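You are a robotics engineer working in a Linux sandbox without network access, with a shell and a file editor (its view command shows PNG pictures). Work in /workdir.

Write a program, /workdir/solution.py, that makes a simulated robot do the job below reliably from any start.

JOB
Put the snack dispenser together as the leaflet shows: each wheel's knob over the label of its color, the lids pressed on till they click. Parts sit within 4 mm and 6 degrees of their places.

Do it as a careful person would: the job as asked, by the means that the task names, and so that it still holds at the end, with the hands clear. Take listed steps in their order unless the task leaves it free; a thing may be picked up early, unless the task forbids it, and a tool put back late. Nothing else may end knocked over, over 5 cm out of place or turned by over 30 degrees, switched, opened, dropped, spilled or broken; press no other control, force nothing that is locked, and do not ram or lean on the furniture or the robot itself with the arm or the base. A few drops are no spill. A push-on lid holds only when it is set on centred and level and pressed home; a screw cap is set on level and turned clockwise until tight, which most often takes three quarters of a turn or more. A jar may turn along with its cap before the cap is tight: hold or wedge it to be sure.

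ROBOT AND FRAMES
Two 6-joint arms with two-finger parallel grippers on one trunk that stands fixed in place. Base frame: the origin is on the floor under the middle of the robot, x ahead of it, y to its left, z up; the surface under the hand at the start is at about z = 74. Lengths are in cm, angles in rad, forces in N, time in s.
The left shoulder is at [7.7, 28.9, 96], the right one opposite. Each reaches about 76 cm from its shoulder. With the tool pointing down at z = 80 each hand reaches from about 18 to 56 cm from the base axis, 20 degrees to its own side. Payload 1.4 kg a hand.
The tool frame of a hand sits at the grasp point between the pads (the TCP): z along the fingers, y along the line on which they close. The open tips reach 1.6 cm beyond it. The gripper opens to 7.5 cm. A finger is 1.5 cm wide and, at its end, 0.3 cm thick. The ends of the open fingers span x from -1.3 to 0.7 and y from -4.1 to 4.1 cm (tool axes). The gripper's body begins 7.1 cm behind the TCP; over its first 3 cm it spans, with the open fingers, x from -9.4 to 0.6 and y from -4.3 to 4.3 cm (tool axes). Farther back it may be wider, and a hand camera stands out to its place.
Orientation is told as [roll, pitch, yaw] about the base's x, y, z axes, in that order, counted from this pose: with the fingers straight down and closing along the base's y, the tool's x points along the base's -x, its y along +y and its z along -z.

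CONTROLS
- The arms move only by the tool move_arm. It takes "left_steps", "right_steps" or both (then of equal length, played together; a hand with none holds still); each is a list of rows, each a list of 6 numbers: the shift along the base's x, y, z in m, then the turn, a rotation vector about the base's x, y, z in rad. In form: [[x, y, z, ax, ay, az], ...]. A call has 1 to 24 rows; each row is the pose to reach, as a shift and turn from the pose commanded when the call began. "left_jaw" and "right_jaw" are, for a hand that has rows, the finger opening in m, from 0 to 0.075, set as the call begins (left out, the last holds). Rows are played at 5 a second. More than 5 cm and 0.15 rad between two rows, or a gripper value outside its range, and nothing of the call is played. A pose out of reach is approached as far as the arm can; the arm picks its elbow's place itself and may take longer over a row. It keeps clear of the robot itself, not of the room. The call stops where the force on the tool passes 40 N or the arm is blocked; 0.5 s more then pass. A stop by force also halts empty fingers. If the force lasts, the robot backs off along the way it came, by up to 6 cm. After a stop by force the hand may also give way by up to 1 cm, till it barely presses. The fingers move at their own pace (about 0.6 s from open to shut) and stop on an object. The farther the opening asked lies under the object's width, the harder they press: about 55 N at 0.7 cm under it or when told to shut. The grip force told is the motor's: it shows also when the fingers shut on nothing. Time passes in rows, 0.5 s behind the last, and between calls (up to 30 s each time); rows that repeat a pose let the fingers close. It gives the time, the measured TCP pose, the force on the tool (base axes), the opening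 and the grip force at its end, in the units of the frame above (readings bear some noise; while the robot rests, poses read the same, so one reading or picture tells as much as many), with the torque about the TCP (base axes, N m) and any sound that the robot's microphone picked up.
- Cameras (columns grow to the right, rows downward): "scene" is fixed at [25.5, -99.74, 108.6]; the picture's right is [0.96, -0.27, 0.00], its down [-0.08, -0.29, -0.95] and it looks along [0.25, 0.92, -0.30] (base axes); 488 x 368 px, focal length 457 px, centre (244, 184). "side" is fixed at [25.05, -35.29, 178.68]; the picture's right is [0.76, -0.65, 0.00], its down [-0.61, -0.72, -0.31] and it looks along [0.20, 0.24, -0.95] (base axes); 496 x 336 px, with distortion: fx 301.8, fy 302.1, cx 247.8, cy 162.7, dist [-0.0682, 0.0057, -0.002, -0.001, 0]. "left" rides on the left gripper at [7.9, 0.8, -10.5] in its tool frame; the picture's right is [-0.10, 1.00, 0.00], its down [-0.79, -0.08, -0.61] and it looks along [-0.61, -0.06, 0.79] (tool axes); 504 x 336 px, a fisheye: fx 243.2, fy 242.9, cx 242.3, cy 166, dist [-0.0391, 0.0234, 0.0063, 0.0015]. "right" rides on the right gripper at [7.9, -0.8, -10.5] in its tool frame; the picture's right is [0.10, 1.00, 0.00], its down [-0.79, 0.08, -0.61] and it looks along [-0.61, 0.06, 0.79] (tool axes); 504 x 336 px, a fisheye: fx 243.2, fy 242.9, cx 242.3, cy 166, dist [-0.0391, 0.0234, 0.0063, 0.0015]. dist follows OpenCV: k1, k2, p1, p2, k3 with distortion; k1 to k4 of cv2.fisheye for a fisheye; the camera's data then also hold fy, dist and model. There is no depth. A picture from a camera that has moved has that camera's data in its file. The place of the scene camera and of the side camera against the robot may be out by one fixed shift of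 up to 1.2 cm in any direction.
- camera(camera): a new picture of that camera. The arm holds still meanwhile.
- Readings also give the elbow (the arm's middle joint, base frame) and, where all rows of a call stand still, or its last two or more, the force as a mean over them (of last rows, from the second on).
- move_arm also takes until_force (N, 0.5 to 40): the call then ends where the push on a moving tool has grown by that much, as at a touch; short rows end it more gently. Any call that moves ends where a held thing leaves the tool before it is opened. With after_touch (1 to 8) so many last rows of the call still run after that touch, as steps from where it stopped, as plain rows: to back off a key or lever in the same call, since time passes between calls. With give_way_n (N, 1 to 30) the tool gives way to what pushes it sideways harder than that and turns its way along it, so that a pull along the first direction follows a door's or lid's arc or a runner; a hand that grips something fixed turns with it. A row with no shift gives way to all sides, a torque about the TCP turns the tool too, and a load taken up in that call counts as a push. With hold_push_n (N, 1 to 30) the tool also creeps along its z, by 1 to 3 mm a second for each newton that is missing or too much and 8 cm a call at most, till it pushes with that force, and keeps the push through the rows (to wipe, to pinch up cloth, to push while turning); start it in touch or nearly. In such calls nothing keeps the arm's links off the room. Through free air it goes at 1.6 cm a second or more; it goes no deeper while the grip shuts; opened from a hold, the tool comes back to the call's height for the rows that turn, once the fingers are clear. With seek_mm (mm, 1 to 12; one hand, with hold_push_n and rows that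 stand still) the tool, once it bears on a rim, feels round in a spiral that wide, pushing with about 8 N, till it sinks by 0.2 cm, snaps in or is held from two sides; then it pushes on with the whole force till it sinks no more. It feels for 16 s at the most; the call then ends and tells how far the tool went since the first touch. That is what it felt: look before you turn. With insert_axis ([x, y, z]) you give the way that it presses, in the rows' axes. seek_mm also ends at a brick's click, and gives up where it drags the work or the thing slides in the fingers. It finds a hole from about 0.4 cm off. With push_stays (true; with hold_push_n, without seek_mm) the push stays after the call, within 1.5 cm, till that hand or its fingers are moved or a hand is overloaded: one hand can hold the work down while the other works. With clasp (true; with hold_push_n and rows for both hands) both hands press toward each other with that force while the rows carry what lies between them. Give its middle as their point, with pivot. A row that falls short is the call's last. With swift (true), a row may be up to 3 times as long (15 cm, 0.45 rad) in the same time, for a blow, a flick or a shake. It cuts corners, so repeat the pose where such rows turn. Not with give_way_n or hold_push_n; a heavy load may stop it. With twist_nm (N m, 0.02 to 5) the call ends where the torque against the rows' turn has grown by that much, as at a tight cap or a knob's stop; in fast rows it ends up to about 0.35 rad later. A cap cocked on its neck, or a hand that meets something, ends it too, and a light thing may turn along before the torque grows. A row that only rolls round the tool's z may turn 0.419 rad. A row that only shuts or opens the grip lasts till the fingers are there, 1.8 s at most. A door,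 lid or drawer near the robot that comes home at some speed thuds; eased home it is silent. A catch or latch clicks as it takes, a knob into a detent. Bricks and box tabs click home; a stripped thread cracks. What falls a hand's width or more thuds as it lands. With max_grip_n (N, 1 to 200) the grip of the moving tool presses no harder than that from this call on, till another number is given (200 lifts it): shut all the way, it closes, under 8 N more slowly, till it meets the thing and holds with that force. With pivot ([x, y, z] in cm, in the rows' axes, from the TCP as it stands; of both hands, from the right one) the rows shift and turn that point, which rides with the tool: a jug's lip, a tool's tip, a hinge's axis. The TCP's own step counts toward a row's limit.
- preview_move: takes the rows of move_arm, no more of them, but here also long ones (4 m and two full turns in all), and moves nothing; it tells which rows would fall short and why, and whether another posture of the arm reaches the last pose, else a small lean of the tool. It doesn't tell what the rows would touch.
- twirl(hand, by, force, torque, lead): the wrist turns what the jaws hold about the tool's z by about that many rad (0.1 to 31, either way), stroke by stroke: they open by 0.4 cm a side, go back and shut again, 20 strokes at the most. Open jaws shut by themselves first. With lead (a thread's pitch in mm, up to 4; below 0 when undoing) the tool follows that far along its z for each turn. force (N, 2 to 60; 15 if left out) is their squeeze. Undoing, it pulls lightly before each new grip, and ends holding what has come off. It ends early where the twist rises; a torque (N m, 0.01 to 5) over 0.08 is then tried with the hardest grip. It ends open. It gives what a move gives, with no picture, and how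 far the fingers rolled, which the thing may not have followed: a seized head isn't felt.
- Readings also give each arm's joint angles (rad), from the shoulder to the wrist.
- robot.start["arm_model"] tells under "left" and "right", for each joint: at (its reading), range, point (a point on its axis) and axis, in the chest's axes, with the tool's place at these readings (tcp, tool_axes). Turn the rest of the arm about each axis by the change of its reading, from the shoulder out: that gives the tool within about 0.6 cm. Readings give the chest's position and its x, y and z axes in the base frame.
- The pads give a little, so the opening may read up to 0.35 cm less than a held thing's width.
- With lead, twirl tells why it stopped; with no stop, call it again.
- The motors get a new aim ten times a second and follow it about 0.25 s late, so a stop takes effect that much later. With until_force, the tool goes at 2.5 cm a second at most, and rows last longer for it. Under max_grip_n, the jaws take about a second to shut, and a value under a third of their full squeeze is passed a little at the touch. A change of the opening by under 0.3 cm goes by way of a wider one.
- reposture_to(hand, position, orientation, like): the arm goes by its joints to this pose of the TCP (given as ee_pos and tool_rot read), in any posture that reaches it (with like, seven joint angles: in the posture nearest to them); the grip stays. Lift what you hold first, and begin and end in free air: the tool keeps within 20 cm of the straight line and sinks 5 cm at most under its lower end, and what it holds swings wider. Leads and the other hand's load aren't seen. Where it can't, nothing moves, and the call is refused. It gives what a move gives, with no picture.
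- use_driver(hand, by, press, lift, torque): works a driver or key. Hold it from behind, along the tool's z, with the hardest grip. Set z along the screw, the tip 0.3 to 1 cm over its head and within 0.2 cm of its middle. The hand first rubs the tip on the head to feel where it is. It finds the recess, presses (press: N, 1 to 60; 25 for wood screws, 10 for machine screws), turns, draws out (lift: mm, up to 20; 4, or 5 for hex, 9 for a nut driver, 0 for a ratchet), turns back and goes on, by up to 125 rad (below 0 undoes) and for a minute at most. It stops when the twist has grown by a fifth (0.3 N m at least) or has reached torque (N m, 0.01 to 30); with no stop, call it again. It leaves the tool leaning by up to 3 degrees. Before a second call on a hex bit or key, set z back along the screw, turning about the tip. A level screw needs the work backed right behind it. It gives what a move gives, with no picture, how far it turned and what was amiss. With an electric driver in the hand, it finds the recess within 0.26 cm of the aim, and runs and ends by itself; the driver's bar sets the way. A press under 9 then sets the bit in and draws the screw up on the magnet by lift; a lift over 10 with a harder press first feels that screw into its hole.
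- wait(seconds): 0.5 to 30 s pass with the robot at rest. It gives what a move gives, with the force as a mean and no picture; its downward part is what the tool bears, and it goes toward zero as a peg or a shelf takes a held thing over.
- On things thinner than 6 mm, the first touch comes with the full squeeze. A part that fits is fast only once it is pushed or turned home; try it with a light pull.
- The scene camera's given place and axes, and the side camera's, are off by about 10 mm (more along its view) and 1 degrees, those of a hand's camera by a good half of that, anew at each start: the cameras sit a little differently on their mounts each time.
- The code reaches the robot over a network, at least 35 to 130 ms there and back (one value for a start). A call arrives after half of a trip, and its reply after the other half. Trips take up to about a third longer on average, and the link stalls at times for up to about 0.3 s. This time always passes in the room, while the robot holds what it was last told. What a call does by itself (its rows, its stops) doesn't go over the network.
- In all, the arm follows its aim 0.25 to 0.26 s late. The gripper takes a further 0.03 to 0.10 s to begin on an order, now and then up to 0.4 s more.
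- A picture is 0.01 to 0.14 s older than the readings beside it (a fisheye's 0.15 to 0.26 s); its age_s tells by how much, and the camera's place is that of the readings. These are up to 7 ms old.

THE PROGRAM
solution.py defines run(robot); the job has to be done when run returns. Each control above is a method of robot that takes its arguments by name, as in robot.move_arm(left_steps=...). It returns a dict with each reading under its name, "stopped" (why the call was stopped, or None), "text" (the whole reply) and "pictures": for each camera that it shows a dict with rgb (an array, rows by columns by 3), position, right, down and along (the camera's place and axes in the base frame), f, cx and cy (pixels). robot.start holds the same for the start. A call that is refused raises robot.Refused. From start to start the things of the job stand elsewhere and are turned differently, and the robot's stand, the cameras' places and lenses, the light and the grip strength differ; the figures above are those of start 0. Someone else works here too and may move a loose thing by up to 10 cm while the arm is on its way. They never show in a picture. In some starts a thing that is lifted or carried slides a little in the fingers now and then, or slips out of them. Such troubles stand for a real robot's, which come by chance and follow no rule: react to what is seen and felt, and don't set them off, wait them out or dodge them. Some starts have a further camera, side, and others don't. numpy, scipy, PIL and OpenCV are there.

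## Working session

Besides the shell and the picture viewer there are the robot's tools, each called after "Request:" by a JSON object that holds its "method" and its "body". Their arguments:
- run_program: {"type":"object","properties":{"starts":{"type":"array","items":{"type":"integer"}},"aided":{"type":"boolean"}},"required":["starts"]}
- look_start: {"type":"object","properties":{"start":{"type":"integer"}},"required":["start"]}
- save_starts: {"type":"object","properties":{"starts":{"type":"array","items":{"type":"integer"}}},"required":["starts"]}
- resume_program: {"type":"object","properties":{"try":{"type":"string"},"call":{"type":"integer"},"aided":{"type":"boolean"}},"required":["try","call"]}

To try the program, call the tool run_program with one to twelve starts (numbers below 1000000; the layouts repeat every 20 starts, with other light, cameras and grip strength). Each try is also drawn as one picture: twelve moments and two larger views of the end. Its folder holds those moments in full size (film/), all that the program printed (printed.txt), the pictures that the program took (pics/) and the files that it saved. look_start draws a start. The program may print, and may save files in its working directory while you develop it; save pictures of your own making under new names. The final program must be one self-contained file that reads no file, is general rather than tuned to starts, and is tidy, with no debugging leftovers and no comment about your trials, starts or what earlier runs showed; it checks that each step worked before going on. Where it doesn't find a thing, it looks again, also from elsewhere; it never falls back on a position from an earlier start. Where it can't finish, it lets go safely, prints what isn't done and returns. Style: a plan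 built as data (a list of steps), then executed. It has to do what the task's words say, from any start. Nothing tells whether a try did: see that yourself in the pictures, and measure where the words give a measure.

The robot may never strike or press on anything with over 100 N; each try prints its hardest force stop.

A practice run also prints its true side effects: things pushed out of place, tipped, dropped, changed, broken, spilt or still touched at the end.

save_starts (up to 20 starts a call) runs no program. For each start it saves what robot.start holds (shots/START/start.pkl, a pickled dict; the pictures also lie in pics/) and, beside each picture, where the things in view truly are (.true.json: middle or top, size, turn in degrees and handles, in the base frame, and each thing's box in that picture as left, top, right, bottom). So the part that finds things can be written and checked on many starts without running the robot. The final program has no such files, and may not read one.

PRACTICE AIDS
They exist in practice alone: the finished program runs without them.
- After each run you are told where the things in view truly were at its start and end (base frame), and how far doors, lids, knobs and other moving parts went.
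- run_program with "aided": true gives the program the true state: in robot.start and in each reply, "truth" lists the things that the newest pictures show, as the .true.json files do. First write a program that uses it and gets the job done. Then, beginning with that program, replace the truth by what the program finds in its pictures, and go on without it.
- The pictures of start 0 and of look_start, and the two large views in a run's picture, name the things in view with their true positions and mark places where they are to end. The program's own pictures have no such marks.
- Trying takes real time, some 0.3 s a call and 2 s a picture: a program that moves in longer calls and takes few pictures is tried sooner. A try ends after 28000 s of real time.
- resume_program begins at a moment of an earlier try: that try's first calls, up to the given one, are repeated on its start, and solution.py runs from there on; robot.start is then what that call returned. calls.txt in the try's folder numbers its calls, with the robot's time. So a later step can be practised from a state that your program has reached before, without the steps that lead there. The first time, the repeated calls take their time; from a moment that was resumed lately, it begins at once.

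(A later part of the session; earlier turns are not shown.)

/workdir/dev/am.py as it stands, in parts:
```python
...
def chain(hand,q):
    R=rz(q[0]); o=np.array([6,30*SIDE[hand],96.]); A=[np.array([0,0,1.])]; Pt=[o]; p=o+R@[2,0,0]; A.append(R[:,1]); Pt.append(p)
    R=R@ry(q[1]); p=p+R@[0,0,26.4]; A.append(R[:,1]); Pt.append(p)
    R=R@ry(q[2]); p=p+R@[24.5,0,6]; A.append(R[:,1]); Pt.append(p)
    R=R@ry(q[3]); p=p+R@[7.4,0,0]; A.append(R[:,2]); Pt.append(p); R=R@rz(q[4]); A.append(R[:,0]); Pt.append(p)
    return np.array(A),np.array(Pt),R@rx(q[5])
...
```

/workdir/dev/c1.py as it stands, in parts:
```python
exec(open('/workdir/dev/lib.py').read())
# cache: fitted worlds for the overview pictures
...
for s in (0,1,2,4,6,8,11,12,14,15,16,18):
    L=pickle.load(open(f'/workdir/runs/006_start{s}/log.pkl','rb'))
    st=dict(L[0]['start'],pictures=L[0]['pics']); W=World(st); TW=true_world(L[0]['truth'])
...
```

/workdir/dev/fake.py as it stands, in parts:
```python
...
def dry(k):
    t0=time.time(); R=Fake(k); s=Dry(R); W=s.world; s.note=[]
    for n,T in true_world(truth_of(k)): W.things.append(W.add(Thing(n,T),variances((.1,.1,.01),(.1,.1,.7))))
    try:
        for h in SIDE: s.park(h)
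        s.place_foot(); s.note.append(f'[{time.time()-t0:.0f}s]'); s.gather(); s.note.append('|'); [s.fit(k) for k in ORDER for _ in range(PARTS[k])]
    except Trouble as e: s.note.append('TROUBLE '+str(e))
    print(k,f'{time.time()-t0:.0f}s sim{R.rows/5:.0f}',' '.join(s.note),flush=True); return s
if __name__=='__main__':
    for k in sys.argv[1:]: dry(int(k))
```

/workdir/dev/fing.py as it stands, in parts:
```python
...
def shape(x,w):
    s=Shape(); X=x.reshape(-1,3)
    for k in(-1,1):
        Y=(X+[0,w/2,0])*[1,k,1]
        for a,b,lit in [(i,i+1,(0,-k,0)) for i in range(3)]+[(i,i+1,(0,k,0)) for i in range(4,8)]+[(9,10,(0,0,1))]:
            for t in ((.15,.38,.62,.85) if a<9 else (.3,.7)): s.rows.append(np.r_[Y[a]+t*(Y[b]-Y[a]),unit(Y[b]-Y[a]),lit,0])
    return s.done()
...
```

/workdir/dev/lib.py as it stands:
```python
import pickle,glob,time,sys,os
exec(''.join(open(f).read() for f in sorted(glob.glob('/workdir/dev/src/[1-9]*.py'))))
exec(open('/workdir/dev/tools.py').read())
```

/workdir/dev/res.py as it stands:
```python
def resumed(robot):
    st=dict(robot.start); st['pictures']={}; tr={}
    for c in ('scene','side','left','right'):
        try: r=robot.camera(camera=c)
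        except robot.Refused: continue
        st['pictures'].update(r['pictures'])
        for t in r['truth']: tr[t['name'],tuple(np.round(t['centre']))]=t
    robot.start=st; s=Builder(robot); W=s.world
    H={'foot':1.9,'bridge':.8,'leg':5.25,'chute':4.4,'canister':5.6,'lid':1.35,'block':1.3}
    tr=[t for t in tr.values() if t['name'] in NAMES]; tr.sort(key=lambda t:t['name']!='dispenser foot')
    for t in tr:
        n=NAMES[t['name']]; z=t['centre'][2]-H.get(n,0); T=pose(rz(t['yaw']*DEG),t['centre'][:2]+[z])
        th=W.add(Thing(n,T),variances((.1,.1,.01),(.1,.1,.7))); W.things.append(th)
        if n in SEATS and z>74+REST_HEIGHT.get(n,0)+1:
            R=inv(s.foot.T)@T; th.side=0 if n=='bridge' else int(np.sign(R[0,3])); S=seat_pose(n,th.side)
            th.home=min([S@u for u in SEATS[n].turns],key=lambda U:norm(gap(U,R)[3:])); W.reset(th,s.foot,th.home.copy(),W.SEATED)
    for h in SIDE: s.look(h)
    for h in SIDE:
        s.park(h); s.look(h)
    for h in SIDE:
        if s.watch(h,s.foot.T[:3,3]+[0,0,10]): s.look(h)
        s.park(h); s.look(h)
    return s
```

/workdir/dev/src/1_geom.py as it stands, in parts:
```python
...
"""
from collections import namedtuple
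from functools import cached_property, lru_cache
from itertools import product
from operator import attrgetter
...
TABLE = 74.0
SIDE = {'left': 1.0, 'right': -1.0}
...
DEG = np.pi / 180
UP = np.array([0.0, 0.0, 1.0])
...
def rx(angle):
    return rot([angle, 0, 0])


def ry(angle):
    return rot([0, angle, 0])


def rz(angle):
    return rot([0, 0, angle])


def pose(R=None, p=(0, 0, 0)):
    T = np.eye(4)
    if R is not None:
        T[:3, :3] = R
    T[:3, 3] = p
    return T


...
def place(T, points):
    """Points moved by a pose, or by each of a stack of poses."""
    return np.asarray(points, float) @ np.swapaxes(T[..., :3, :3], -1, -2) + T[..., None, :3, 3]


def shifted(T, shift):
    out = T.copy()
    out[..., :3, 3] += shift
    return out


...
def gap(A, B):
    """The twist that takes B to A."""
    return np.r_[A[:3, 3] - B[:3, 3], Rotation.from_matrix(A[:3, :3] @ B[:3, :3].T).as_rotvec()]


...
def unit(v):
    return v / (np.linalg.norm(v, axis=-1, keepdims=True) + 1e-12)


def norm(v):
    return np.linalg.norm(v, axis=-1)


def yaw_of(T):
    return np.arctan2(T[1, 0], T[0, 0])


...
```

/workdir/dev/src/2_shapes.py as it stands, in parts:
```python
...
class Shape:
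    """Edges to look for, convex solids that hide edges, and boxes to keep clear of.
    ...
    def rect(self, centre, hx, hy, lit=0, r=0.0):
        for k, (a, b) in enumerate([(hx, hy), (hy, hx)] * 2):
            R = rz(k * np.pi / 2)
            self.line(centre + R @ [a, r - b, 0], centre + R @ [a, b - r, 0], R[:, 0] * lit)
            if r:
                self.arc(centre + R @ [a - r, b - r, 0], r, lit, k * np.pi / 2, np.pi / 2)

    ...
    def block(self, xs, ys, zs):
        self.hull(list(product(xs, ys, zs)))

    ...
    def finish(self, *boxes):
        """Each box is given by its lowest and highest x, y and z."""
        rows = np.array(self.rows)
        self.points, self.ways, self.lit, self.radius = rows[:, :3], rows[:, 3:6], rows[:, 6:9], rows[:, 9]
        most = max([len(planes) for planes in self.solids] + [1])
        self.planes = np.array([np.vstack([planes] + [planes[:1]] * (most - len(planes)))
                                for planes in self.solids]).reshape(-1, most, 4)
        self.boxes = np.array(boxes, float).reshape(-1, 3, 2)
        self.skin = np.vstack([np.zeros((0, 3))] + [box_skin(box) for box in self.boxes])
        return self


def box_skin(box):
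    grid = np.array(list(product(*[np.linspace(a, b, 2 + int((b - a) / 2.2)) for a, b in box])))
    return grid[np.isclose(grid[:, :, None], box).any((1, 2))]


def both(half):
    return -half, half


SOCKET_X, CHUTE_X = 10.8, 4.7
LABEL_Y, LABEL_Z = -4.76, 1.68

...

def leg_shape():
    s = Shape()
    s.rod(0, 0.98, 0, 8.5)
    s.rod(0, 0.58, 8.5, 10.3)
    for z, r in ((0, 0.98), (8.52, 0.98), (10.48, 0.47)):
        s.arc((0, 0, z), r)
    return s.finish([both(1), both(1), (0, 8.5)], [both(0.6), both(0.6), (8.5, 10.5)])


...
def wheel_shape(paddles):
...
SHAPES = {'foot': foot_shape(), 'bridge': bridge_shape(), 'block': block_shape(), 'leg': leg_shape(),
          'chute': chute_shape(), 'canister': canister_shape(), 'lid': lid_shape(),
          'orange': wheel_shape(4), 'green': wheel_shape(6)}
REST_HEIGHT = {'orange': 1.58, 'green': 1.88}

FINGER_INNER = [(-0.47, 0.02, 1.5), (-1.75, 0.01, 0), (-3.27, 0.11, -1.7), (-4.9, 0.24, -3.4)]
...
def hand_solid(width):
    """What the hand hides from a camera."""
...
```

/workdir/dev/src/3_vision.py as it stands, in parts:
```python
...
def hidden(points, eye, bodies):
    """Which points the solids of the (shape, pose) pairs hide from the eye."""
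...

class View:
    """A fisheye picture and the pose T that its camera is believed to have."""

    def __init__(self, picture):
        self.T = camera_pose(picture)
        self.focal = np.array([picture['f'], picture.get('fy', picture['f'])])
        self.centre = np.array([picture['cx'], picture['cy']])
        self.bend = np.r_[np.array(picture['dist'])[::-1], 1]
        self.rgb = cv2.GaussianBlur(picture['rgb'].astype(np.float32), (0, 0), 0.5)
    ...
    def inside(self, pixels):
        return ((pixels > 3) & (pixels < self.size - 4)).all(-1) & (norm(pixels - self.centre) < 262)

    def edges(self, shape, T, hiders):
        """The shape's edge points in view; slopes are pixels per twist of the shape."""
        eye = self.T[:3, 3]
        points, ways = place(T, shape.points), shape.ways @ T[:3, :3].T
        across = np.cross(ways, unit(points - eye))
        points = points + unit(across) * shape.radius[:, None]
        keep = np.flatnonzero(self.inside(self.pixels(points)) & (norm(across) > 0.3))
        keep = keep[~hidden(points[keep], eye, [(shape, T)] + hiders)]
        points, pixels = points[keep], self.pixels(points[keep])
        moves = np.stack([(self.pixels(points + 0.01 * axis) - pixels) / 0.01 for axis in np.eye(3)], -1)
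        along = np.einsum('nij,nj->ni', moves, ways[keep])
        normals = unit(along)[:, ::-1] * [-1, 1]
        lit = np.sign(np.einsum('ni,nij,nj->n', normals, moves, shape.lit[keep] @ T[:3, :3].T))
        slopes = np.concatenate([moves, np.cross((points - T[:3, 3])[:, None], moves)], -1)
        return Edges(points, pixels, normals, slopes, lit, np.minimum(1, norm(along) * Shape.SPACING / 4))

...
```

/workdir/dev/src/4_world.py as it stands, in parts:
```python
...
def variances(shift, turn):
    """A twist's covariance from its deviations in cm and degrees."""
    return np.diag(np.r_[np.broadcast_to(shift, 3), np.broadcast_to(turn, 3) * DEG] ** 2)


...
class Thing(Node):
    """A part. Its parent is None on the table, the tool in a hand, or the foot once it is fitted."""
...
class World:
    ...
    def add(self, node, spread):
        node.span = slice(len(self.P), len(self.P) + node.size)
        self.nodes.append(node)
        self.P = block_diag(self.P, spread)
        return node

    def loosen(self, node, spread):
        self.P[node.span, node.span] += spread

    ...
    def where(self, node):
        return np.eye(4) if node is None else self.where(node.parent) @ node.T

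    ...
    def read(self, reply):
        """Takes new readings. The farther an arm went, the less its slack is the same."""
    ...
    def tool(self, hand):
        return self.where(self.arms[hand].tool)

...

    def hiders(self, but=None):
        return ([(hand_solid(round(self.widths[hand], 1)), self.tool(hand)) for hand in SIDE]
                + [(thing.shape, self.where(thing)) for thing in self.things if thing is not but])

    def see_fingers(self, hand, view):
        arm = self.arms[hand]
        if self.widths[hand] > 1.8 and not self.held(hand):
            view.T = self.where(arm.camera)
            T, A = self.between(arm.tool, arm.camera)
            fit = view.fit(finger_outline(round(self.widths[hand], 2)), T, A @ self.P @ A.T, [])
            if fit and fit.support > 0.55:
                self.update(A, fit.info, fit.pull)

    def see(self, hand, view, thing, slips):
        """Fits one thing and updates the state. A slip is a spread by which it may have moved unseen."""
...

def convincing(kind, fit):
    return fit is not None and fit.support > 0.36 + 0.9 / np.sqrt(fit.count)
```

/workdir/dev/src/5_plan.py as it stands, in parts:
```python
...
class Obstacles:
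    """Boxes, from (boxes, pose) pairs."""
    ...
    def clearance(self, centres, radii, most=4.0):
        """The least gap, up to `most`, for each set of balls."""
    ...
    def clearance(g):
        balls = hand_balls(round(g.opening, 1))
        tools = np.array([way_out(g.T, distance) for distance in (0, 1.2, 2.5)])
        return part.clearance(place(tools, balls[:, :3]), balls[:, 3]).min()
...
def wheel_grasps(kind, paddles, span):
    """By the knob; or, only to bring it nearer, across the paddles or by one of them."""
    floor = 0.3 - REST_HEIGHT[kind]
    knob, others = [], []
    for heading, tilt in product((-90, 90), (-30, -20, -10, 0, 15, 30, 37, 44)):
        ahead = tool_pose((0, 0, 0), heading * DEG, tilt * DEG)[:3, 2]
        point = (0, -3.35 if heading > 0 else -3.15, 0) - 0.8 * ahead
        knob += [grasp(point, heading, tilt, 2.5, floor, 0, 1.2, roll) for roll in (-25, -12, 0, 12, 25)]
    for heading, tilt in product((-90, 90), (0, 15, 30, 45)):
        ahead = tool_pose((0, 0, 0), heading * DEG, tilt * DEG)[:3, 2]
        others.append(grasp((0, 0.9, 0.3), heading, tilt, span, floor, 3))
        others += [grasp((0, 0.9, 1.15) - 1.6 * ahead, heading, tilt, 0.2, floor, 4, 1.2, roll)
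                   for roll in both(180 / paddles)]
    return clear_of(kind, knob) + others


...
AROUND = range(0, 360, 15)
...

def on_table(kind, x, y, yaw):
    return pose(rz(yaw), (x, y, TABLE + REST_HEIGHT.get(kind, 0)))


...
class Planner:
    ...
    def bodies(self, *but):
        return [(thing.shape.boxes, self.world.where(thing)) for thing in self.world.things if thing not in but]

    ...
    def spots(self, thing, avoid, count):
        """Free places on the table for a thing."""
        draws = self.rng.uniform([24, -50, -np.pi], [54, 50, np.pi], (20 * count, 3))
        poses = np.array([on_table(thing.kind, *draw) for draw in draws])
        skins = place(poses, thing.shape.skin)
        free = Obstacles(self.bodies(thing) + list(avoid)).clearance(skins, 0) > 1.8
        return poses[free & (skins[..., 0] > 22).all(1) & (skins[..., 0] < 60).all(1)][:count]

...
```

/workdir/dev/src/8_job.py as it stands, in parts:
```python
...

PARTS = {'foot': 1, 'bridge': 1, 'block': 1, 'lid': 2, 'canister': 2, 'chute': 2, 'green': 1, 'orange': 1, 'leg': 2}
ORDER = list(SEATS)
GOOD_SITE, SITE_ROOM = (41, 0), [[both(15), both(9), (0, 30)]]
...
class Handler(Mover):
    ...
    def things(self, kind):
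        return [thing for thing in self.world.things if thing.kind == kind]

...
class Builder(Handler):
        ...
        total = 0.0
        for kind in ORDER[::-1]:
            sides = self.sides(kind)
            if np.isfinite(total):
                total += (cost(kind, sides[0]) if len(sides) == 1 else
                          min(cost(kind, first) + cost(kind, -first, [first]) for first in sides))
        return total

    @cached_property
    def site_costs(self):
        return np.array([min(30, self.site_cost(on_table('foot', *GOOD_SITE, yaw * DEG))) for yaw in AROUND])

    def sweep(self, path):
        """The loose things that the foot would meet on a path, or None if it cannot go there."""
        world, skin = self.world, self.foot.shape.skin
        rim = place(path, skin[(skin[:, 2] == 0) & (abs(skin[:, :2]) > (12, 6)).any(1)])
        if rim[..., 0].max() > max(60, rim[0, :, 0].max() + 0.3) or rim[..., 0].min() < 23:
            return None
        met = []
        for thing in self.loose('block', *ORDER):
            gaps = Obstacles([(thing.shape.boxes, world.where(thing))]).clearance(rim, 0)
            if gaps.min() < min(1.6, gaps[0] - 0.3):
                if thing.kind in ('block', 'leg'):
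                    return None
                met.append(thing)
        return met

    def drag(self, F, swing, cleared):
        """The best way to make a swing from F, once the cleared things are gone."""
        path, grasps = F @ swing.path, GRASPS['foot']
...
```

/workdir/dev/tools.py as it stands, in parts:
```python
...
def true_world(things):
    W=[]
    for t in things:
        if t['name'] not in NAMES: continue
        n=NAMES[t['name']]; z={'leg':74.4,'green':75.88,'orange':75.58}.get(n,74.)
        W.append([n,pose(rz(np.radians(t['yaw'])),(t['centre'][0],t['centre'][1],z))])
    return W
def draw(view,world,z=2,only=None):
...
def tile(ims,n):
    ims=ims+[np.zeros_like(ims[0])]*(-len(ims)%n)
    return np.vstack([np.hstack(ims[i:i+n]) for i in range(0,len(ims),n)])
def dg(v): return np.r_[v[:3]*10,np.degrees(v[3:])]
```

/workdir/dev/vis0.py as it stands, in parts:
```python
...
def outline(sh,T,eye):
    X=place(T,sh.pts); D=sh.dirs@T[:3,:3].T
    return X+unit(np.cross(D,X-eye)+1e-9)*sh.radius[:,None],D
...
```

View /workdir/v/a.png

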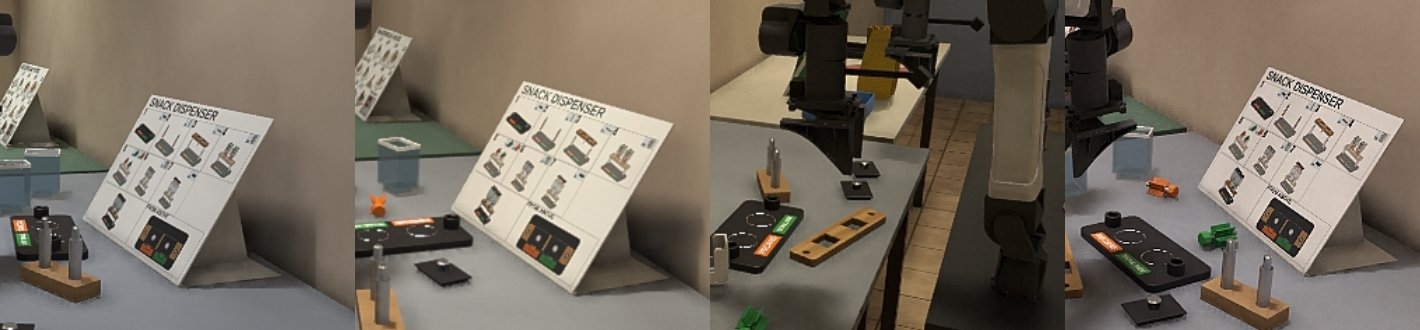

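```bash
cd /workdir/dev && python3 - <<'E'
p='src/2_shapes.py'; s=open(p).read()
s=s.replace('''        self.skin = np.vstack([np.zeros((0, 3))] + [box_skin(box) for box in self.boxes])
        return self
''','''        self.skin = np.vstack([np.zeros((0, 3))] + [box_skin(box) for box in self.boxes])
        return self

    @cached_property
    def body(self):
        """Points spread evenly inside the boxes."""
        rng = np.random.default_rng(0)
        sizes = np.ptp(self.boxes, axis=2)
        shares = np.maximum(sizes, 1).prod(1)
        k = rng.choice(len(shares), 80, p=shares / shares.sum())
        return self.boxes[k].mean(2) + rng.uniform(-0.45, 0.45, (80, 3)) * sizes[k]

    def __deepcopy__(self, memo):
        return self
''')
s=s.replace('''def leg_shape():''','''def leaflet_shape():
    s = Shape()
    s.frame = pose(rx(56 * DEG), (0, -0.6, 13.3))
    s.block(both(21), both(16), (-0.3, 0))
    s.rect((0, 0, 0), 21, 16, -1)
    return s.finish(*[[both(21), (0.67 * z - 9.7, 9.7), (z, z + 4.4)] for z in np.arange(6) * 4.4])


def leg_shape():''')
s=s.replace("""'orange': wheel_shape(4), 'green': wheel_shape(6)}
REST_HEIGHT = {'orange': 1.58, 'green': 1.88}
""","""'orange': wheel_shape(4), 'green': wheel_shape(6), 'leaflet': leaflet_shape()}

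# How each kind can rest on the table: first as it should stand, then as it may lie after a fall.
RESTS = {kind: [pose()] for kind in SHAPES}
RESTS['orange'], RESTS['green'] = [pose(p=1.58 * UP)], [pose(p=1.88 * UP)]
RESTS['leg'] += [pose(ry(90 * DEG), (-4.7, 0, 0.98))]
RESTS['chute'] += [pose(ry(90 * DEG), (-5, 0, 2.8)), pose(ry(90 * DEG) @ rz(90 * DEG), (-5, 0, 2.6))]
RESTS['canister'] += [pose(ry(90 * DEG), (-6, 0, 4.22)), pose(ry(90 * DEG) @ rz(90 * DEG), (-6, 0, 2.92))]

# Each surface's lightness, warmth and greenness against the table's, from least to most.
BLACK, WOOD = [(-9, -0.6), both(0.3), both(0.15)], [(-1.2, 0.4), (0.35, 0.9), both(0.2)]
TINTS = {'table': [(-0.9, 0.6), both(0.04), both(0.05)], 'foot': BLACK, 'lid': BLACK, 'bridge': WOOD, 'block': WOOD,
         'orange': [both(9), (0.95, 9), both(9)], 'green': [both(9), both(9), (0.35, 9)],
         'canister': [(-0.9, 0.1), (-0.5, -0.06), (-0.05, 0.12)], 'chute': [(-0.8, 0.6), (0.035, 0.2), both(0.06)],
         'leg': [(-1.2, 0.6), (0.025, 0.3), both(0.06)], 'leaflet': [(0.2, 9), both(0.2), both(0.06)]}
""")
open(p,'w').write(s)

p='src/1_geom.py'; s=open(p).read()
s=s.replace("from collections import namedtuple\n","from collections import namedtuple\nfrom copy import deepcopy\n")
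open(p,'w').write(s)

p='src/3_vision.py'; s=open(p).read()
s=s.replace('''    def edges(self, shape, T, hiders):''','''    @cached_property
    def tones(self):
        """Lightness, warmth and greenness, as logarithms."""
        r, g, b = np.log(cv2.GaussianBlur(self.rgb, (0, 0), 1.0) + 8).transpose(2, 0, 1)
        return np.dstack([(r + g + b) / 3, r - b, g - (r + b) / 2])

    def sample(self, points, hiders):
        """Which points are in plain view, and the tones there."""
        pixels = self.pixels(points)
        keep = np.flatnonzero(self.inside(pixels))
        keep = keep[~hidden(points[keep], self.T[:3, 3], hiders)]
        return keep, self.tones[tuple(pixels[keep, ::-1].round().astype(int).T)]

    def edges(self, shape, T, hiders):''')
s=s.replace('''class View:''','''def likeness(tones, kind):
    """How well tones, taken against the table's, suit a kind of surface. Shade makes all warmer."""
    tones = tones + 0.12 * np.minimum(tones[:, :1], 0) * [0, 1, 0]
    low, high = np.transpose(TINTS[kind])
    return np.clip(0.5 + np.minimum(tones - low, high - tones) / [0.4, 0.04, 0.05], 0, 1).prod(1)


class View:''')
open(p,'w').write(s)

p='src/5_plan.py'; s=open(p).read()
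s=s.replace("floor = 0.3 - REST_HEIGHT[kind]","floor = 0.3 - RESTS[kind][0][2, 3]")
s=s.replace('''def on_table(kind, x, y, yaw):
    return pose(rz(yaw), (x, y, TABLE + REST_HEIGHT.get(kind, 0)))''','''def on_table(kind, x, y, yaw, rest=0):
    return pose(rz(yaw), (x, y, TABLE)) @ RESTS[kind][rest]''')
open(p,'w').write(s)
E
sed -i 's/74+REST_HEIGHT.get(n,0)+1/74+RESTS[n][0][2,3]+1/' res.py
cat > src/7_find.py <<'E'


# ------------------------------------------------------------------- finding

Shot = namedtuple('Shot', 'hand view reply')
PARTS = {'foot': 1, 'leaflet': 1, 'bridge': 1, 'block': 1, 'lid': 2, 'green': 1, 'orange': 1, 'canister': 2,
         'chute': 2, 'leg': 2}
VOXELS = np.stack(np.meshgrid(np.arange(8.0, 96), np.arange(-76.0, 77), TABLE + 0.5 + np.arange(11), indexing='ij'), -1)


def silhouettes(world):
    """Solid stand-ins for the hands and all known things."""
    return world.hiders() + [(SHAPES['chute'], world.where(t)) for t in world.things if t.kind == 'x']


class Finder:
    """Finds things in a set of pictures: their colours suggest poses, and their edges decide."""
    NEW = variances((1, 1, 0.01), (0.1, 0.1, 9))

    def __init__(self, world, shots):
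        self.world, self.shots = world, shots

    def replay(self, world, shots):
        for shot in shots:
            world.read(shot.reply)
            shot.view.T = world.where(world.arms[shot.hand].camera)
            yield shot

    def evidence(self, kind, points):
        """For each point, how far the pictures agree that it shows this kind of surface."""
        votes, count = np.zeros((2, points.size // 3))
        for shot in self.replay(self.world, self.shots):
            keep, tones = shot.view.sample(points.reshape(-1, 3), self.world.hiders())
            votes[keep] += likeness(tones - self.world.greys[shot.hand], kind) - 0.3
            count[keep] += 1
        return (votes / (count + 1.5)).reshape(points.shape[:-1])

    def take_greys(self):
        """Takes the table's tones as each camera shows them."""
        samples = {hand: [] for hand in SIDE}
        for shot in self.replay(self.world, self.shots):
            samples[shot.hand].append(shot.view.sample(VOXELS[26:54:2, 30:-30:2, 0].reshape(-1, 3), self.world.hiders())[1])
        self.world.greys = {hand: np.median(np.vstack(samples[hand]), 0) for hand in SIDE}

    def outline_table(self):
        ground = VOXELS[:, :, 0] - 0.5 * UP
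        mask = cv2.morphologyEx(np.uint8(self.evidence('table', ground) > 0.15), cv2.MORPH_OPEN, np.ones((3, 3)))
        self.world.table = ConvexHull(ground[mask > 0][:, :2]).equations
        return mask

    def guesses(self, kind, rests):
        """Poses on the table where the colours suit the kind, several for each of the best spots."""
        volume = self.evidence(kind, VOXELS)
        allowed = self.world.inland(VOXELS[:, :, 0]) > 0
        options, maps = list(product(rests, np.arange(24) * 15 * DEG)), []
        for rest, yaw in options:
            body = place(pose(rz(yaw)) @ RESTS[kind][rest], SHAPES[kind].body)
            halo = body * [1, 1, 0]
            halo = body + unit(halo) * 2
            halo = halo[Obstacles([(SHAPES[kind].boxes, pose(rz(yaw)) @ RESTS[kind][rest])]).clearance(halo[:, None], 0) > 0.7]
            means = [np.mean([np.roll(volume[:, :, k], (-i, -j), (0, 1)) for i, j, k in
                              np.floor(points + [0.5, 0.5, 0]).astype(int) if 0 <= k < volume.shape[2]], 0)
                     for points in (body, halo)]
            maps.append(np.where(allowed, means[0] - 0.6 * np.maximum(means[1], -0.1), -1))
        maps = np.array(maps)
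        for _ in range(3):
            best = maps.max(0)
            near = norm(VOXELS[:, :, 0] - VOXELS[:, :, 0][np.unravel_index(best.argmax(), best.shape)]) < 4.5
            scores = maps[:, near].max(1)
            if scores.max() < 0.1:
                return
            yield scores.max(), [on_table(kind, *VOXELS[:, :, 0][near][maps[k][near].argmax(), :2], options[k][1], options[k][0])
                   for k in np.argsort(-scores) if scores[k] > 0.6 * scores.max()]
            maps[:, near] = -1

    def trial(self, world, kind, T, most):
        """Adds a thing at T to the world and fits it in the pictures that show it best. Gives the fits' margins."""
        def clarity(shot):
            return shot.view.edges(SHAPES[kind], T, world.hiders()).weights.sum()
        ranked = [(clarity(shot), shot) for shot in self.replay(world, self.shots)]
        thing, margins = world.put(kind, T, self.NEW), []
        for shot in self.replay(world, [shot for _, shot in sorted(ranked, key=lambda r: -r[0])[:most]]):
            fit = world.see(shot.hand, shot.view, thing, [0.1 * world.NUDGED])
            if fit:
                margins.append(margin(fit))
            if len(margins) == 2 and max(margins) < 0:
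                break
        return thing, np.array(margins)
E
python3 - <<'E'
p='/workdir/dev/src/4_world.py'; s=open(p).read()
s=s.replace('''    def loosen(self, node, spread):''','''    def put(self, kind, T, spread):
        self.things.append(self.add(Thing(kind, T), spread))
        return self.things[-1]

    def inland(self, points):
        """How far points lie inside the table's outline."""
        return -(points[..., :2] @ self.table[:, :2].T + self.table[:, 2]).max(-1)

    def loosen(self, node, spread):''')
s=s.replace('''def convincing(kind, fit):
    return fit is not None and fit.support > 0.36 + 0.9 / np.sqrt(fit.count)''','''def margin(fit):
    """By how much more of a shape's edges were found than chance would give."""
    return fit.support - 0.36 - 0.9 / np.sqrt(fit.count)


def convincing(kind, fit):
    return fit is not None and margin(fit) > 0''')
open(p,'w').write(s)
p='/workdir/dev/src/8_job.py'; s=open(p).read()
s=s.replace("PARTS = {'foot': 1, 'bridge': 1, 'block': 1, 'lid': 2, 'canister': 2, 'chute': 2, 'green': 1, 'orange': 1, 'leg': 2}\n","")
open(p,'w').write(s)
E
cat > d1.py <<'E'
exec(open('/workdir/dev/lib.py').read())
def load(s):
    L=pickle.load(open(f'/workdir/runs/006_start{s}/log.pkl','rb'))
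    st=dict(L[0]['start'],pictures=L[0]['pics']); W=World(st); TW=true_world(L[0]['truth'])
    shots=[Shot(h,View(pic),r) for h,pic,r in [(h,st['pictures'][h],st) for h in SIDE]+[(l['cam'],l['pic'],l['r']) for l in L[1:]]]
    for sh in shots: W.read(sh.reply); W.see_fingers(sh.hand,sh.view)
    return W,shots,TW
if __name__=='__main__':
  for s in map(int,sys.argv[1:]):
    W,shots,TW=load(s); F=Finder(W,shots); F.take_greys(); m=F.outline_table()
    for kind in PARTS:
        for _ in range(PARTS[kind]):
            t0=time.time(); res=[]; G=list(F.guesses(kind,[0])); t1=time.time()
            for sc,Ts in G[:2]:
                for T in Ts[:6]:
                    w=deepcopy(W); t,mg=F.trial(w,kind,T,4); res.append((mg.sum()/(len(mg)+1),sc,T,t.T,mg))
            if not res: print(s,kind,'none'); continue
            res.sort(key=lambda r:-r[0]); t,mg=F.trial(W,kind,res[0][2],12)
            e=min([dg(gap(t.T,T))[[0,1,5]] for n,T in TW if n==kind] or [np.r_[t.T[:2,3],yaw_of(t.T)/DEG]],key=lambda e:norm(e[:2]))
            print(s,kind,f'{t1-t0:.1f} {time.time()-t1:.1f}',np.array([g[0] for g in G]),e.round(0),np.array([r[0] for r in res]),mg,flush=True)
    m=F.outline_table(); ims=[draw(sh.view,W,1) for sh in F.replay(W,shots[2:10])]
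    ims.append(cv2.resize(cv2.cvtColor(m[::-1,::-1]*255,cv2.COLOR_GRAY2BGR),(504,336),interpolation=0))
    cv2.imwrite('/workdir/v/a.png',tile(ims,3))
E
cd /workdir; time python3 dev/d1.py 1
```

```text
1 foot 0.9 2.0 [0.35 0.27 0.24] [ 4. -6. -1.] [0.25 0.24 0.23 0.23 0.2  0.14 0.14 0.14 0.13 0.13 0.12 0.06] [0.31 0.3  0.35 0.29 0.27 0.3  0.31 0.24 0.19 0.26 0.22]
1 leaflet none
1 bridge 0.9 0.6 [0.46 0.39 0.34] [  4.  -5. 180.] [ 0.33  0.33  0.33  0.33 -0.   -0.09 -0.1  -0.11 -0.11] [0.39 0.43 0.41 0.42 0.41 0.36 0.36]
1 block 1.1 0.7 [0.54 0.25 0.24] [-0. -8. -1.] [ 0.22  0.22  0.22  0.22  0.22  0.22  0.09  0.07  0.07 -0.   -0.02 -0.14] [0.31 0.31 0.27 0.21 0.23 0.28 0.16]
1 lid 1.1 0.6 [0.48 0.38 0.22] [  1.  -6. 180.] [ 0.23  0.23  0.23  0.23  0.21  0.21  0.21 -0.07 -0.07 -0.09 -0.12 -0.12] [0.37 0.26 0.24 0.28 0.24 0.1  0.19 0.23 0.25 0.13 0.18]
1 lid 1.3 0.6 [0.39 0.21 0.16] [-0. -3. -1.] [ 0.21  0.21  0.21  0.21 -0.07 -0.11 -0.12 -0.15 -0.15 -0.15 -0.18 -0.21] [0.3  0.33 0.33 0.1  0.24]
1 green 1.6 0.4 [0.3] [  7. -10.  -0.] [ 0.08  0.08  0.04 -0.08 -0.09 -0.11] [ 0.2   0.09 -0.04  0.15 -0.07  0.09  0.08  0.15 -0.11]
1 orange 2.3 0.7 [0.4 0.1] [ 7. -7. -1.] [ 0.14  0.14  0.13 -0.05 -0.08 -0.08 -0.08 -0.09 -0.1  -0.12 -0.14 -0.16] [0.23 0.08 0.16 0.22 0.12 0.14 0.19 0.1 ]
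1 canister 3.0 1.1 [0.42 0.37 0.22] [  9.  -7. 179.] [ 0.24  0.24  0.24  0.24  0.23  0.17  0.17  0.17  0.04 -0.05 -0.1  -0.11] [0.33 0.28 0.25 0.32 0.29 0.23 0.24 0.2  0.19 0.17]
1 canister 3.3 1.1 [0.42 0.41 0.24] [  8.  -7. 179.] [ 0.23  0.23  0.23  0.23  0.18  0.17  0.17  0.03 -0.09 -0.09 -0.11 -0.13] [0.33 0.27 0.24 0.32 0.29 0.23 0.31 0.18 0.19 0.16]
1 chute 3.7 1.1 [0.48 0.47 0.33] [  7.  -8. 179.] [ 0.24  0.23  0.23  0.23  0.23  0.23  0.04  0.04  0.04  0.03  0.03 -0.01] [0.29 0.26 0.31 0.32 0.23 0.23 0.27 0.24 0.2  0.18]
1 chute 4.3 1.1 [0.47 0.34 0.3 ] [ 9. -9. -0.] [ 0.23  0.23  0.23  0.04  0.03  0.02 -0.04 -0.05 -0.07 -0.08 -0.08 -0.08] [0.32 0.31 0.24 0.29 0.25 0.3  0.2  0.19 0.18 0.09 0.17]
1 leg 4.9 0.7 [0.36 0.33 0.32] [ 59. 434. 162.] [-0.06 -0.09 -0.11 -0.11 -0.11 -0.12 -0.12 -0.12 -0.12 -0.12 -0.13 -0.14] [-0.07 -0.1 ]
1 leg 5.0 0.6 [0.33 0.32 0.31] [339.  -6.  27.] [-0.05 -0.1  -0.1  -0.1  -0.11 -0.11 -0.11 -0.11 -0.12 -0.12 -0.13 -0.14] [-0.05 -0.11]
numpy/_core/fromnumeric.py:3860: RuntimeWarning: Mean of empty slice.
  return _methods._mean(a, axis=axis, dtype=dtype,
numpy/_core/_methods.py:144: RuntimeWarning: invalid value encountered in scalar divide
  ret = ret.dtype.type(ret / rcount)

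real	0m47.824s
user	1m26.061s
sys	0m6.558s
```

View /workdir/v/a.png

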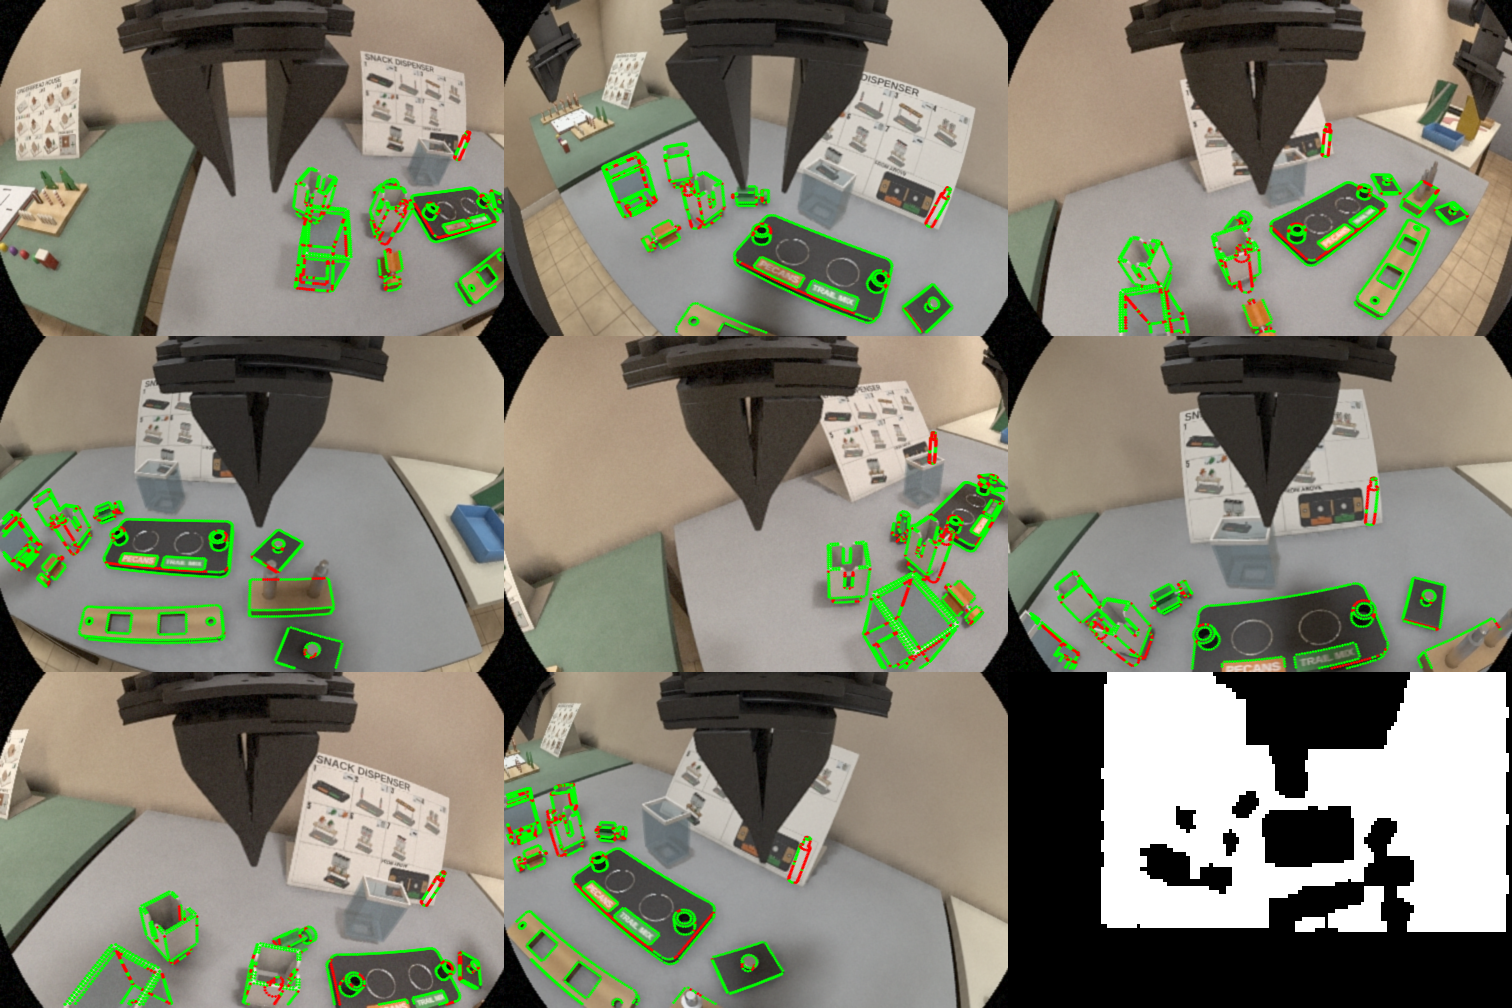

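```bash
cd /workdir/dev && cat > src/7_find.py <<'E'


# ------------------------------------------------------------------- finding

Shot = namedtuple('Shot', 'hand view reply')
PARTS = {'foot': 1, 'leaflet': 1, 'bridge': 1, 'block': 1, 'lid': 2, 'canister': 2, 'chute': 2, 'green': 1,
         'orange': 1, 'leg': 2}
VOXELS = np.stack(np.meshgrid(np.arange(8.0, 96), np.arange(-76.0, 77), TABLE + 0.5 + np.arange(11), indexing='ij'), -1)
GROUND = VOXELS[:, :, 0] - 0.5 * UP


def spread_over(volume, points):
    """For each spot of the ground, the volume's mean over the points set there."""
    cells = np.floor(points + [0.5, 0.5, 0]).astype(int)
    return np.mean([np.roll(volume[:, :, k], (-i, -j), (0, 1)) for i, j, k in cells if 0 <= k < volume.shape[2]], 0)


class Finder:
    """Finds things in a set of pictures: their colours suggest poses, and their edges decide."""
    STANDING = variances((1, 1, 0.01), (0.1, 0.1, 9))
    FALLEN = variances((1, 1, 0.2), (3, 3, 9))

    def __init__(self, world, shots):
        self.world, self.shots = world, shots

    def replay(self, world, shots):
        for shot in shots:
            world.read(shot.reply)
            shot.view.T = world.where(world.arms[shot.hand].camera)
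            yield shot

    def tones(self, points):
        """For each picture: its hand, which points no known thing covers, and their tones."""
        world = self.world
        for shot in self.replay(world, self.shots):
            outlines = [place(world.where(thing), thing.shape.skin) for thing in world.things]
            yield shot.hand, *shot.view.sample(points.reshape(-1, 3), world.hands(), outlines)

    def evidence(self, kind, points):
        """For each point, how far the pictures agree that it shows this kind of surface."""
        votes, count = np.zeros((2, points.size // 3))
        for hand, keep, tones in self.tones(points):
            votes[keep] += likeness(tones - self.world.greys[hand], kind) - 0.3
            count[keep] += 1
        return (votes / (count + 1.5)).reshape(points.shape[:-1])

    def learn_table(self):
        """Takes the table's tones, as each camera shows them, and its outline."""
        samples = list(self.tones(GROUND[(abs(GROUND[..., 0] - 48) < 14) & (abs(GROUND[..., 1]) < 46)]))
        self.world.greys = {hand: np.median(np.vstack([tones for eye, _, tones in samples if eye == hand]), 0)
                            for hand in SIDE}
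        bare = cv2.morphologyEx(np.uint8(self.evidence('table', GROUND) > 0.15), cv2.MORPH_OPEN, np.ones((3, 3)))
        self.world.table = ConvexHull(GROUND[bare > 0][:, :2]).equations

    def guesses(self, kind, rests):
        """For each of the spots where the colours best suit a kind, some poses there."""
        volume, shape = self.evidence(kind, VOXELS), SHAPES[kind]
        poses = [pose(rz(yaw * DEG)) @ rest for rest, yaw in product(rests, AROUND)]
        maps = []
        for T in poses:
            body = place(T, shape.body)
            halo = place(T, shape.skin)[::1 + len(shape.skin) // 120]
            halo += 2 * unit(halo * [1, 1, 0])
            halo = halo[Obstacles([(shape.boxes, T)]).clearance(halo[:, None], 0) > 0.7]
            maps.append(spread_over(volume, body) - 0.6 * np.maximum(spread_over(volume, halo), -0.1))
        maps = np.where(self.world.inland(GROUND) > -1, maps, -1)
        for _ in range(4):
            best = maps.max(0)
            near = norm(GROUND - GROUND[np.unravel_index(best.argmax(), best.shape)]) < 4.5
            scores = maps[:, near].max(1)
            if scores.max() > 0.08:
                yield [shifted(poses[k], GROUND[near][maps[k][near].argmax()]) for k in np.argsort(-scores)[:24]
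                       if scores[k] > 0.6 * scores.max()]
            maps[:, near] = -1

    def verdict(self, world, thing, most=99):
        """Fits a thing in the pictures that show it best. Above zero, they bear it out."""
        clarity = [shot.view.edges(thing.shape, world.where(thing), world.hiders(thing)).weights.sum()
                   for shot in self.replay(world, self.shots)]
        margins = []
        for shot in self.replay(world, [self.shots[k] for k in np.argsort(clarity)[::-1][:most]]):
            fit = world.see(shot.hand, shot.view, thing, [0.1 * world.NUDGED])
            margins += [margin(fit)] if fit else []
            if len(margins) == 2 and max(margins) < 0:
                break
        return sum(margins[:4]) / (1 + len(margins[:4]))

    def find(self, kind, likely, rests):
        """Adds a thing of this kind to the world, if there is one at a likely pose or at rest on the table."""
        least, best = 0.04, None
        for poses in chain([likely], self.guesses(kind, rests)):
            for T in poses:
                world = deepcopy(self.world)
                spread = self.STANDING if T[2, 2] > 0.99 and T[2, 3] < TABLE + 2 else self.FALLEN
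                thing = world.put(kind, T, spread)
                score = self.verdict(world, thing, 4)
                body = place(thing.T, thing.shape.body)[None]
                if score > least and Obstacles(Planner(self.world).bodies()).clearance(body.swapaxes(0, 1), 0).mean() > 1:
                    least, best = score, (T, spread)
            if least > 0.12:
                break
        if best:
            self.verdict(self.world, self.world.put(kind, *best))
        return least
E
python3 - <<'E'
p='/workdir/dev/src/3_vision.py'; s=open(p).read()
a=s.index("    def sample("); b=s.index("    def edges(")
s=s[:a]+'''    def sample(self, points, hiders, outlines=()):
        """Which points are in plain view and outside the outlines, and the tones there."""
        covered = np.zeros(self.rgb.shape[:2], np.uint8)
        for outline in map(self.pixels, outlines):
            if self.inside(outline).any():
                cv2.fillConvexPoly(covered, cv2.convexHull(outline.round().astype(np.int32)), 1)
        pixels = self.pixels(points)
        keep = np.flatnonzero(self.inside(pixels))
        columns, rows = pixels[keep].round().astype(int).T
        free = (covered[rows, columns] == 0) & ~hidden(points[keep], self.T[:3, 3], hiders)
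        return keep[free], self.tones[rows[free], columns[free]]

'''+s[b:]
open(p,'w').write(s)
p='/workdir/dev/src/4_world.py'; s=open(p).read()
a=s.index("    def hiders("); b=s.index("    def see_fingers(")
s=s[:a]+'''    def hands(self):
        return [(hand_solid(round(self.widths[hand], 1)), self.tool(hand)) for hand in SIDE]

    def hiders(self, but=None):
        return self.hands() + [(thing.shape, self.where(thing)) for thing in self.things if thing is not but]

'''+s[b:]
open(p,'w').write(s)
p='/workdir/dev/src/1_geom.py'; s=open(p).read()
s=s.replace("from itertools import product","from itertools import chain, product")
open(p,'w').write(s)
E
cat > d1.py <<'E'
exec(open('/workdir/dev/lib.py').read())
def load(s):
    L=pickle.load(open(f'/workdir/runs/006_start{s}/log.pkl','rb'))
    st=dict(L[0]['start'],pictures=L[0]['pics']); W=World(st); TW=true_world(L[0]['truth'])
    shots=[Shot(h,View(pic),r) for h,pic,r in [(h,st['pictures'][h],st) for h in SIDE]+[(l['cam'],l['pic'],l['r']) for l in L[1:]]]
    for sh in shots: W.read(sh.reply); W.see_fingers(sh.hand,sh.view)
    return W,shots,TW
if __name__=='__main__':
  for s in map(int,sys.argv[1:]):
    W,shots,TW=load(s); F=Finder(W,shots); F.learn_table(); out=[]; t0=time.time()
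    for kind in PARTS:
        for _ in range(PARTS[kind]):
            likely=[b.T@pose(p=(x,0,.4)) for b in W.things if b.kind=='block' for x in (-3.5,3.5)] if kind=='leg' else []
            n=len(W.things); sc=F.find(kind,likely,RESTS[kind][:1]); out.append((kind,sc,W.things[-1] if len(W.things)>n else None))
    F.learn_table(); o=[]
    for kind,sc,t in out:
        if not t: o.append(kind+' NONE'); continue
        e=min([dg(gap(t.T,T))[[0,1,5]] for n,T in TW if n==kind] or [np.r_[t.T[:2,3],yaw_of(t.T)/DEG]],key=lambda e:norm(e[:2]))
        if kind in ('bridge','block','lid','chute','canister'): e[2]=(e[2]+90)%180-90
        o.append(f'{kind[:3]}{sc*100:.0f}'+(str(e.round().astype(int)) if kind in('foot','leaflet') or norm(e[:2])>20 or abs(e[2])>4 and kind!='leg' else ''))
    ins=W.inland(GROUND)>0
    print(s,f'{time.time()-t0:.0f}s',' '.join(o),'edge',[int(GROUND[ins[:,j],j,0].min()) for j in (26,76,126)],GROUND[40,ins[40],1][[0,-1]],flush=True)
    ims=[draw(sh.view,W,1) for sh in F.replay(W,shots[2:8])]
    cv2.imwrite(f'/workdir/v/d{s}.png',tile(ims,3))
E
cd /workdir; export OMP_NUM_THREADS=1 OPENBLAS_NUM_THREADS=1; (python3 dev/d1.py 0 1 2 4 6 8 > /tmp/a.txt 2>&1 & python3 dev/d1.py 11 12 14 15 16 18 > /tmp/b.txt 2>&1; wait); cat /tmp/a.txt /tmp/b.txt
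```

```text
Traceback (most recent call last):
  File "/workdir/dev/d1.py", line 22, in <module>
    print(s,f'{time.time()-t0:.0f}s',' '.join(o),'edge',[int(GROUND[ins[:,j],j,0].min()) for j in (26,76,126)],GROUND[40,ins[40],1][[0,-1]],flush=True)
                                                             ~~~~~~~~~~~~~~~~~~~~~~~~^^
ValueError: zero-size array to reduction operation minimum which has no identity
11 32s foo24[-10   1   0] lea13[85  3 99] bri33 blo23 lid22 lid26 can19 can21 chu24 chu23 gre16 ora17 leg12 leg11 edge [23, 23, 23] [-68.  53.]
12 30s foo24[12 -4  0] lea20[ 82  -2 -95] bri34 blo25 lid24 lid17 can22 can25 chu23 chu26 gre10 ora11 leg13 leg11 edge [26, 26, 26] [-64.  57.]
14 31s foo23[-3  0  1] lea21[ 76 -17 -86] bri32 blo24 lid22 lid20 can20 can17 chu23 chute NONE gre12 ora10 leg12 leg11 edge [19, 19, 19] [-69.  53.]
15 30s foo22[-7  9  1] lea14[87 -2 83] bri33 blo26 lid23 lid25 can16 can11 chu22 chu23 gre12 ora9 leg14 leg10 edge [24, 23, 23] [-62.  59.]
16 35s foo22[-7  0  0] lea24[ 80 -16 -93] bri34 blo25 lid24 lid22 can21 can6 chu26 chu28 gre18 ora12 leg8 leg7 edge [24, 23, 23] [-63.  57.]
18 32s foo25[-7 -5 -1] lea21[88 -3 90] bri34 blo24 lid22 lid26 can25 can20 chu24 chu22 gre14 ora14 leg11 leg10 edge [28, 28, 28] [-59.  62.]
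```

```bash
cd /workdir; sed -i 's/for j in (26,76,126)/for j in (36,76,116)/' dev/d1.py; export OMP_NUM_THREADS=1 OPENBLAS_NUM_THREADS=1; (python3 dev/d1.py 0 1 2 > /tmp/a.txt 2>&1 & python3 dev/d1.py 4 6 8 > /tmp/b.txt 2>&1; wait); cat /tmp/a.txt /tmp/b.txt; python3 -c "
import cv2,numpy as np
a=[cv2.imread(f'/workdir/v/d{s}.png') for s in (14,16)]
cv2.imwrite('/workdir/v/a.png',np.vstack(a))"
```

```text
0 35s foo26[ -1 -21  -2] lea24[ 81 -23 -89] bri33 blo26[-11 -18  -2] lid23[-18 -15  -2] lid25 can22 can10[  6 -28  -2] chu20[  8 -22  -2] chu27 gre16 ora16 leg14[-10 -18 178] leg11[-13 -17 178] edge [27, 28, 30] [-75.  46.]
1 22s foo24[ -1 -12  -2] lea23[ 85 -18 -94] bri33 blo22 lid23 lid21 can17 can24 chu24 chu23 gre14 ora14 leg13 leg13 edge [28, 28, 30] [-74.  47.]
2 32s foo25[ 7 -4 -1] lea24[ 82 -16 -96] bri34 blo26 lid23 lid18 can24 can21 chu23 chu20 gre13 ora16 leg11 leg11 edge [24, 24, 26] [-68.  53.]
4 27s foo19[  7 -14  -2] lea19[ 78  14 -89] bri34 blo24 lid24 lid23 can23 can19[ 20 -18  -2] chu24 chu26 gre9[ 12 -18  -1] ora14[ 17 -11   0] leg14 leg14 edge [19, 19, 20] [-50.  71.]
6 22s foo25[ -5 -11  -1] lea19[ 88 -13 -94] bri34 blo22 lid21 lid23 can24 can15 chu26 chu23 gre15 ora5 leg14 leg13 edge [32, 33, 33] [-70.  52.]
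8 32s foo24[-7 16  1] lea20[ 84   8 -94] bri33 blo23 lid21 lid22 can23 can17[-12  17   1] chu25 chu24 gre16 ora7[-14  17   1] leg10 leg8 edge [28, 28, 28] [-62.  59.]
```

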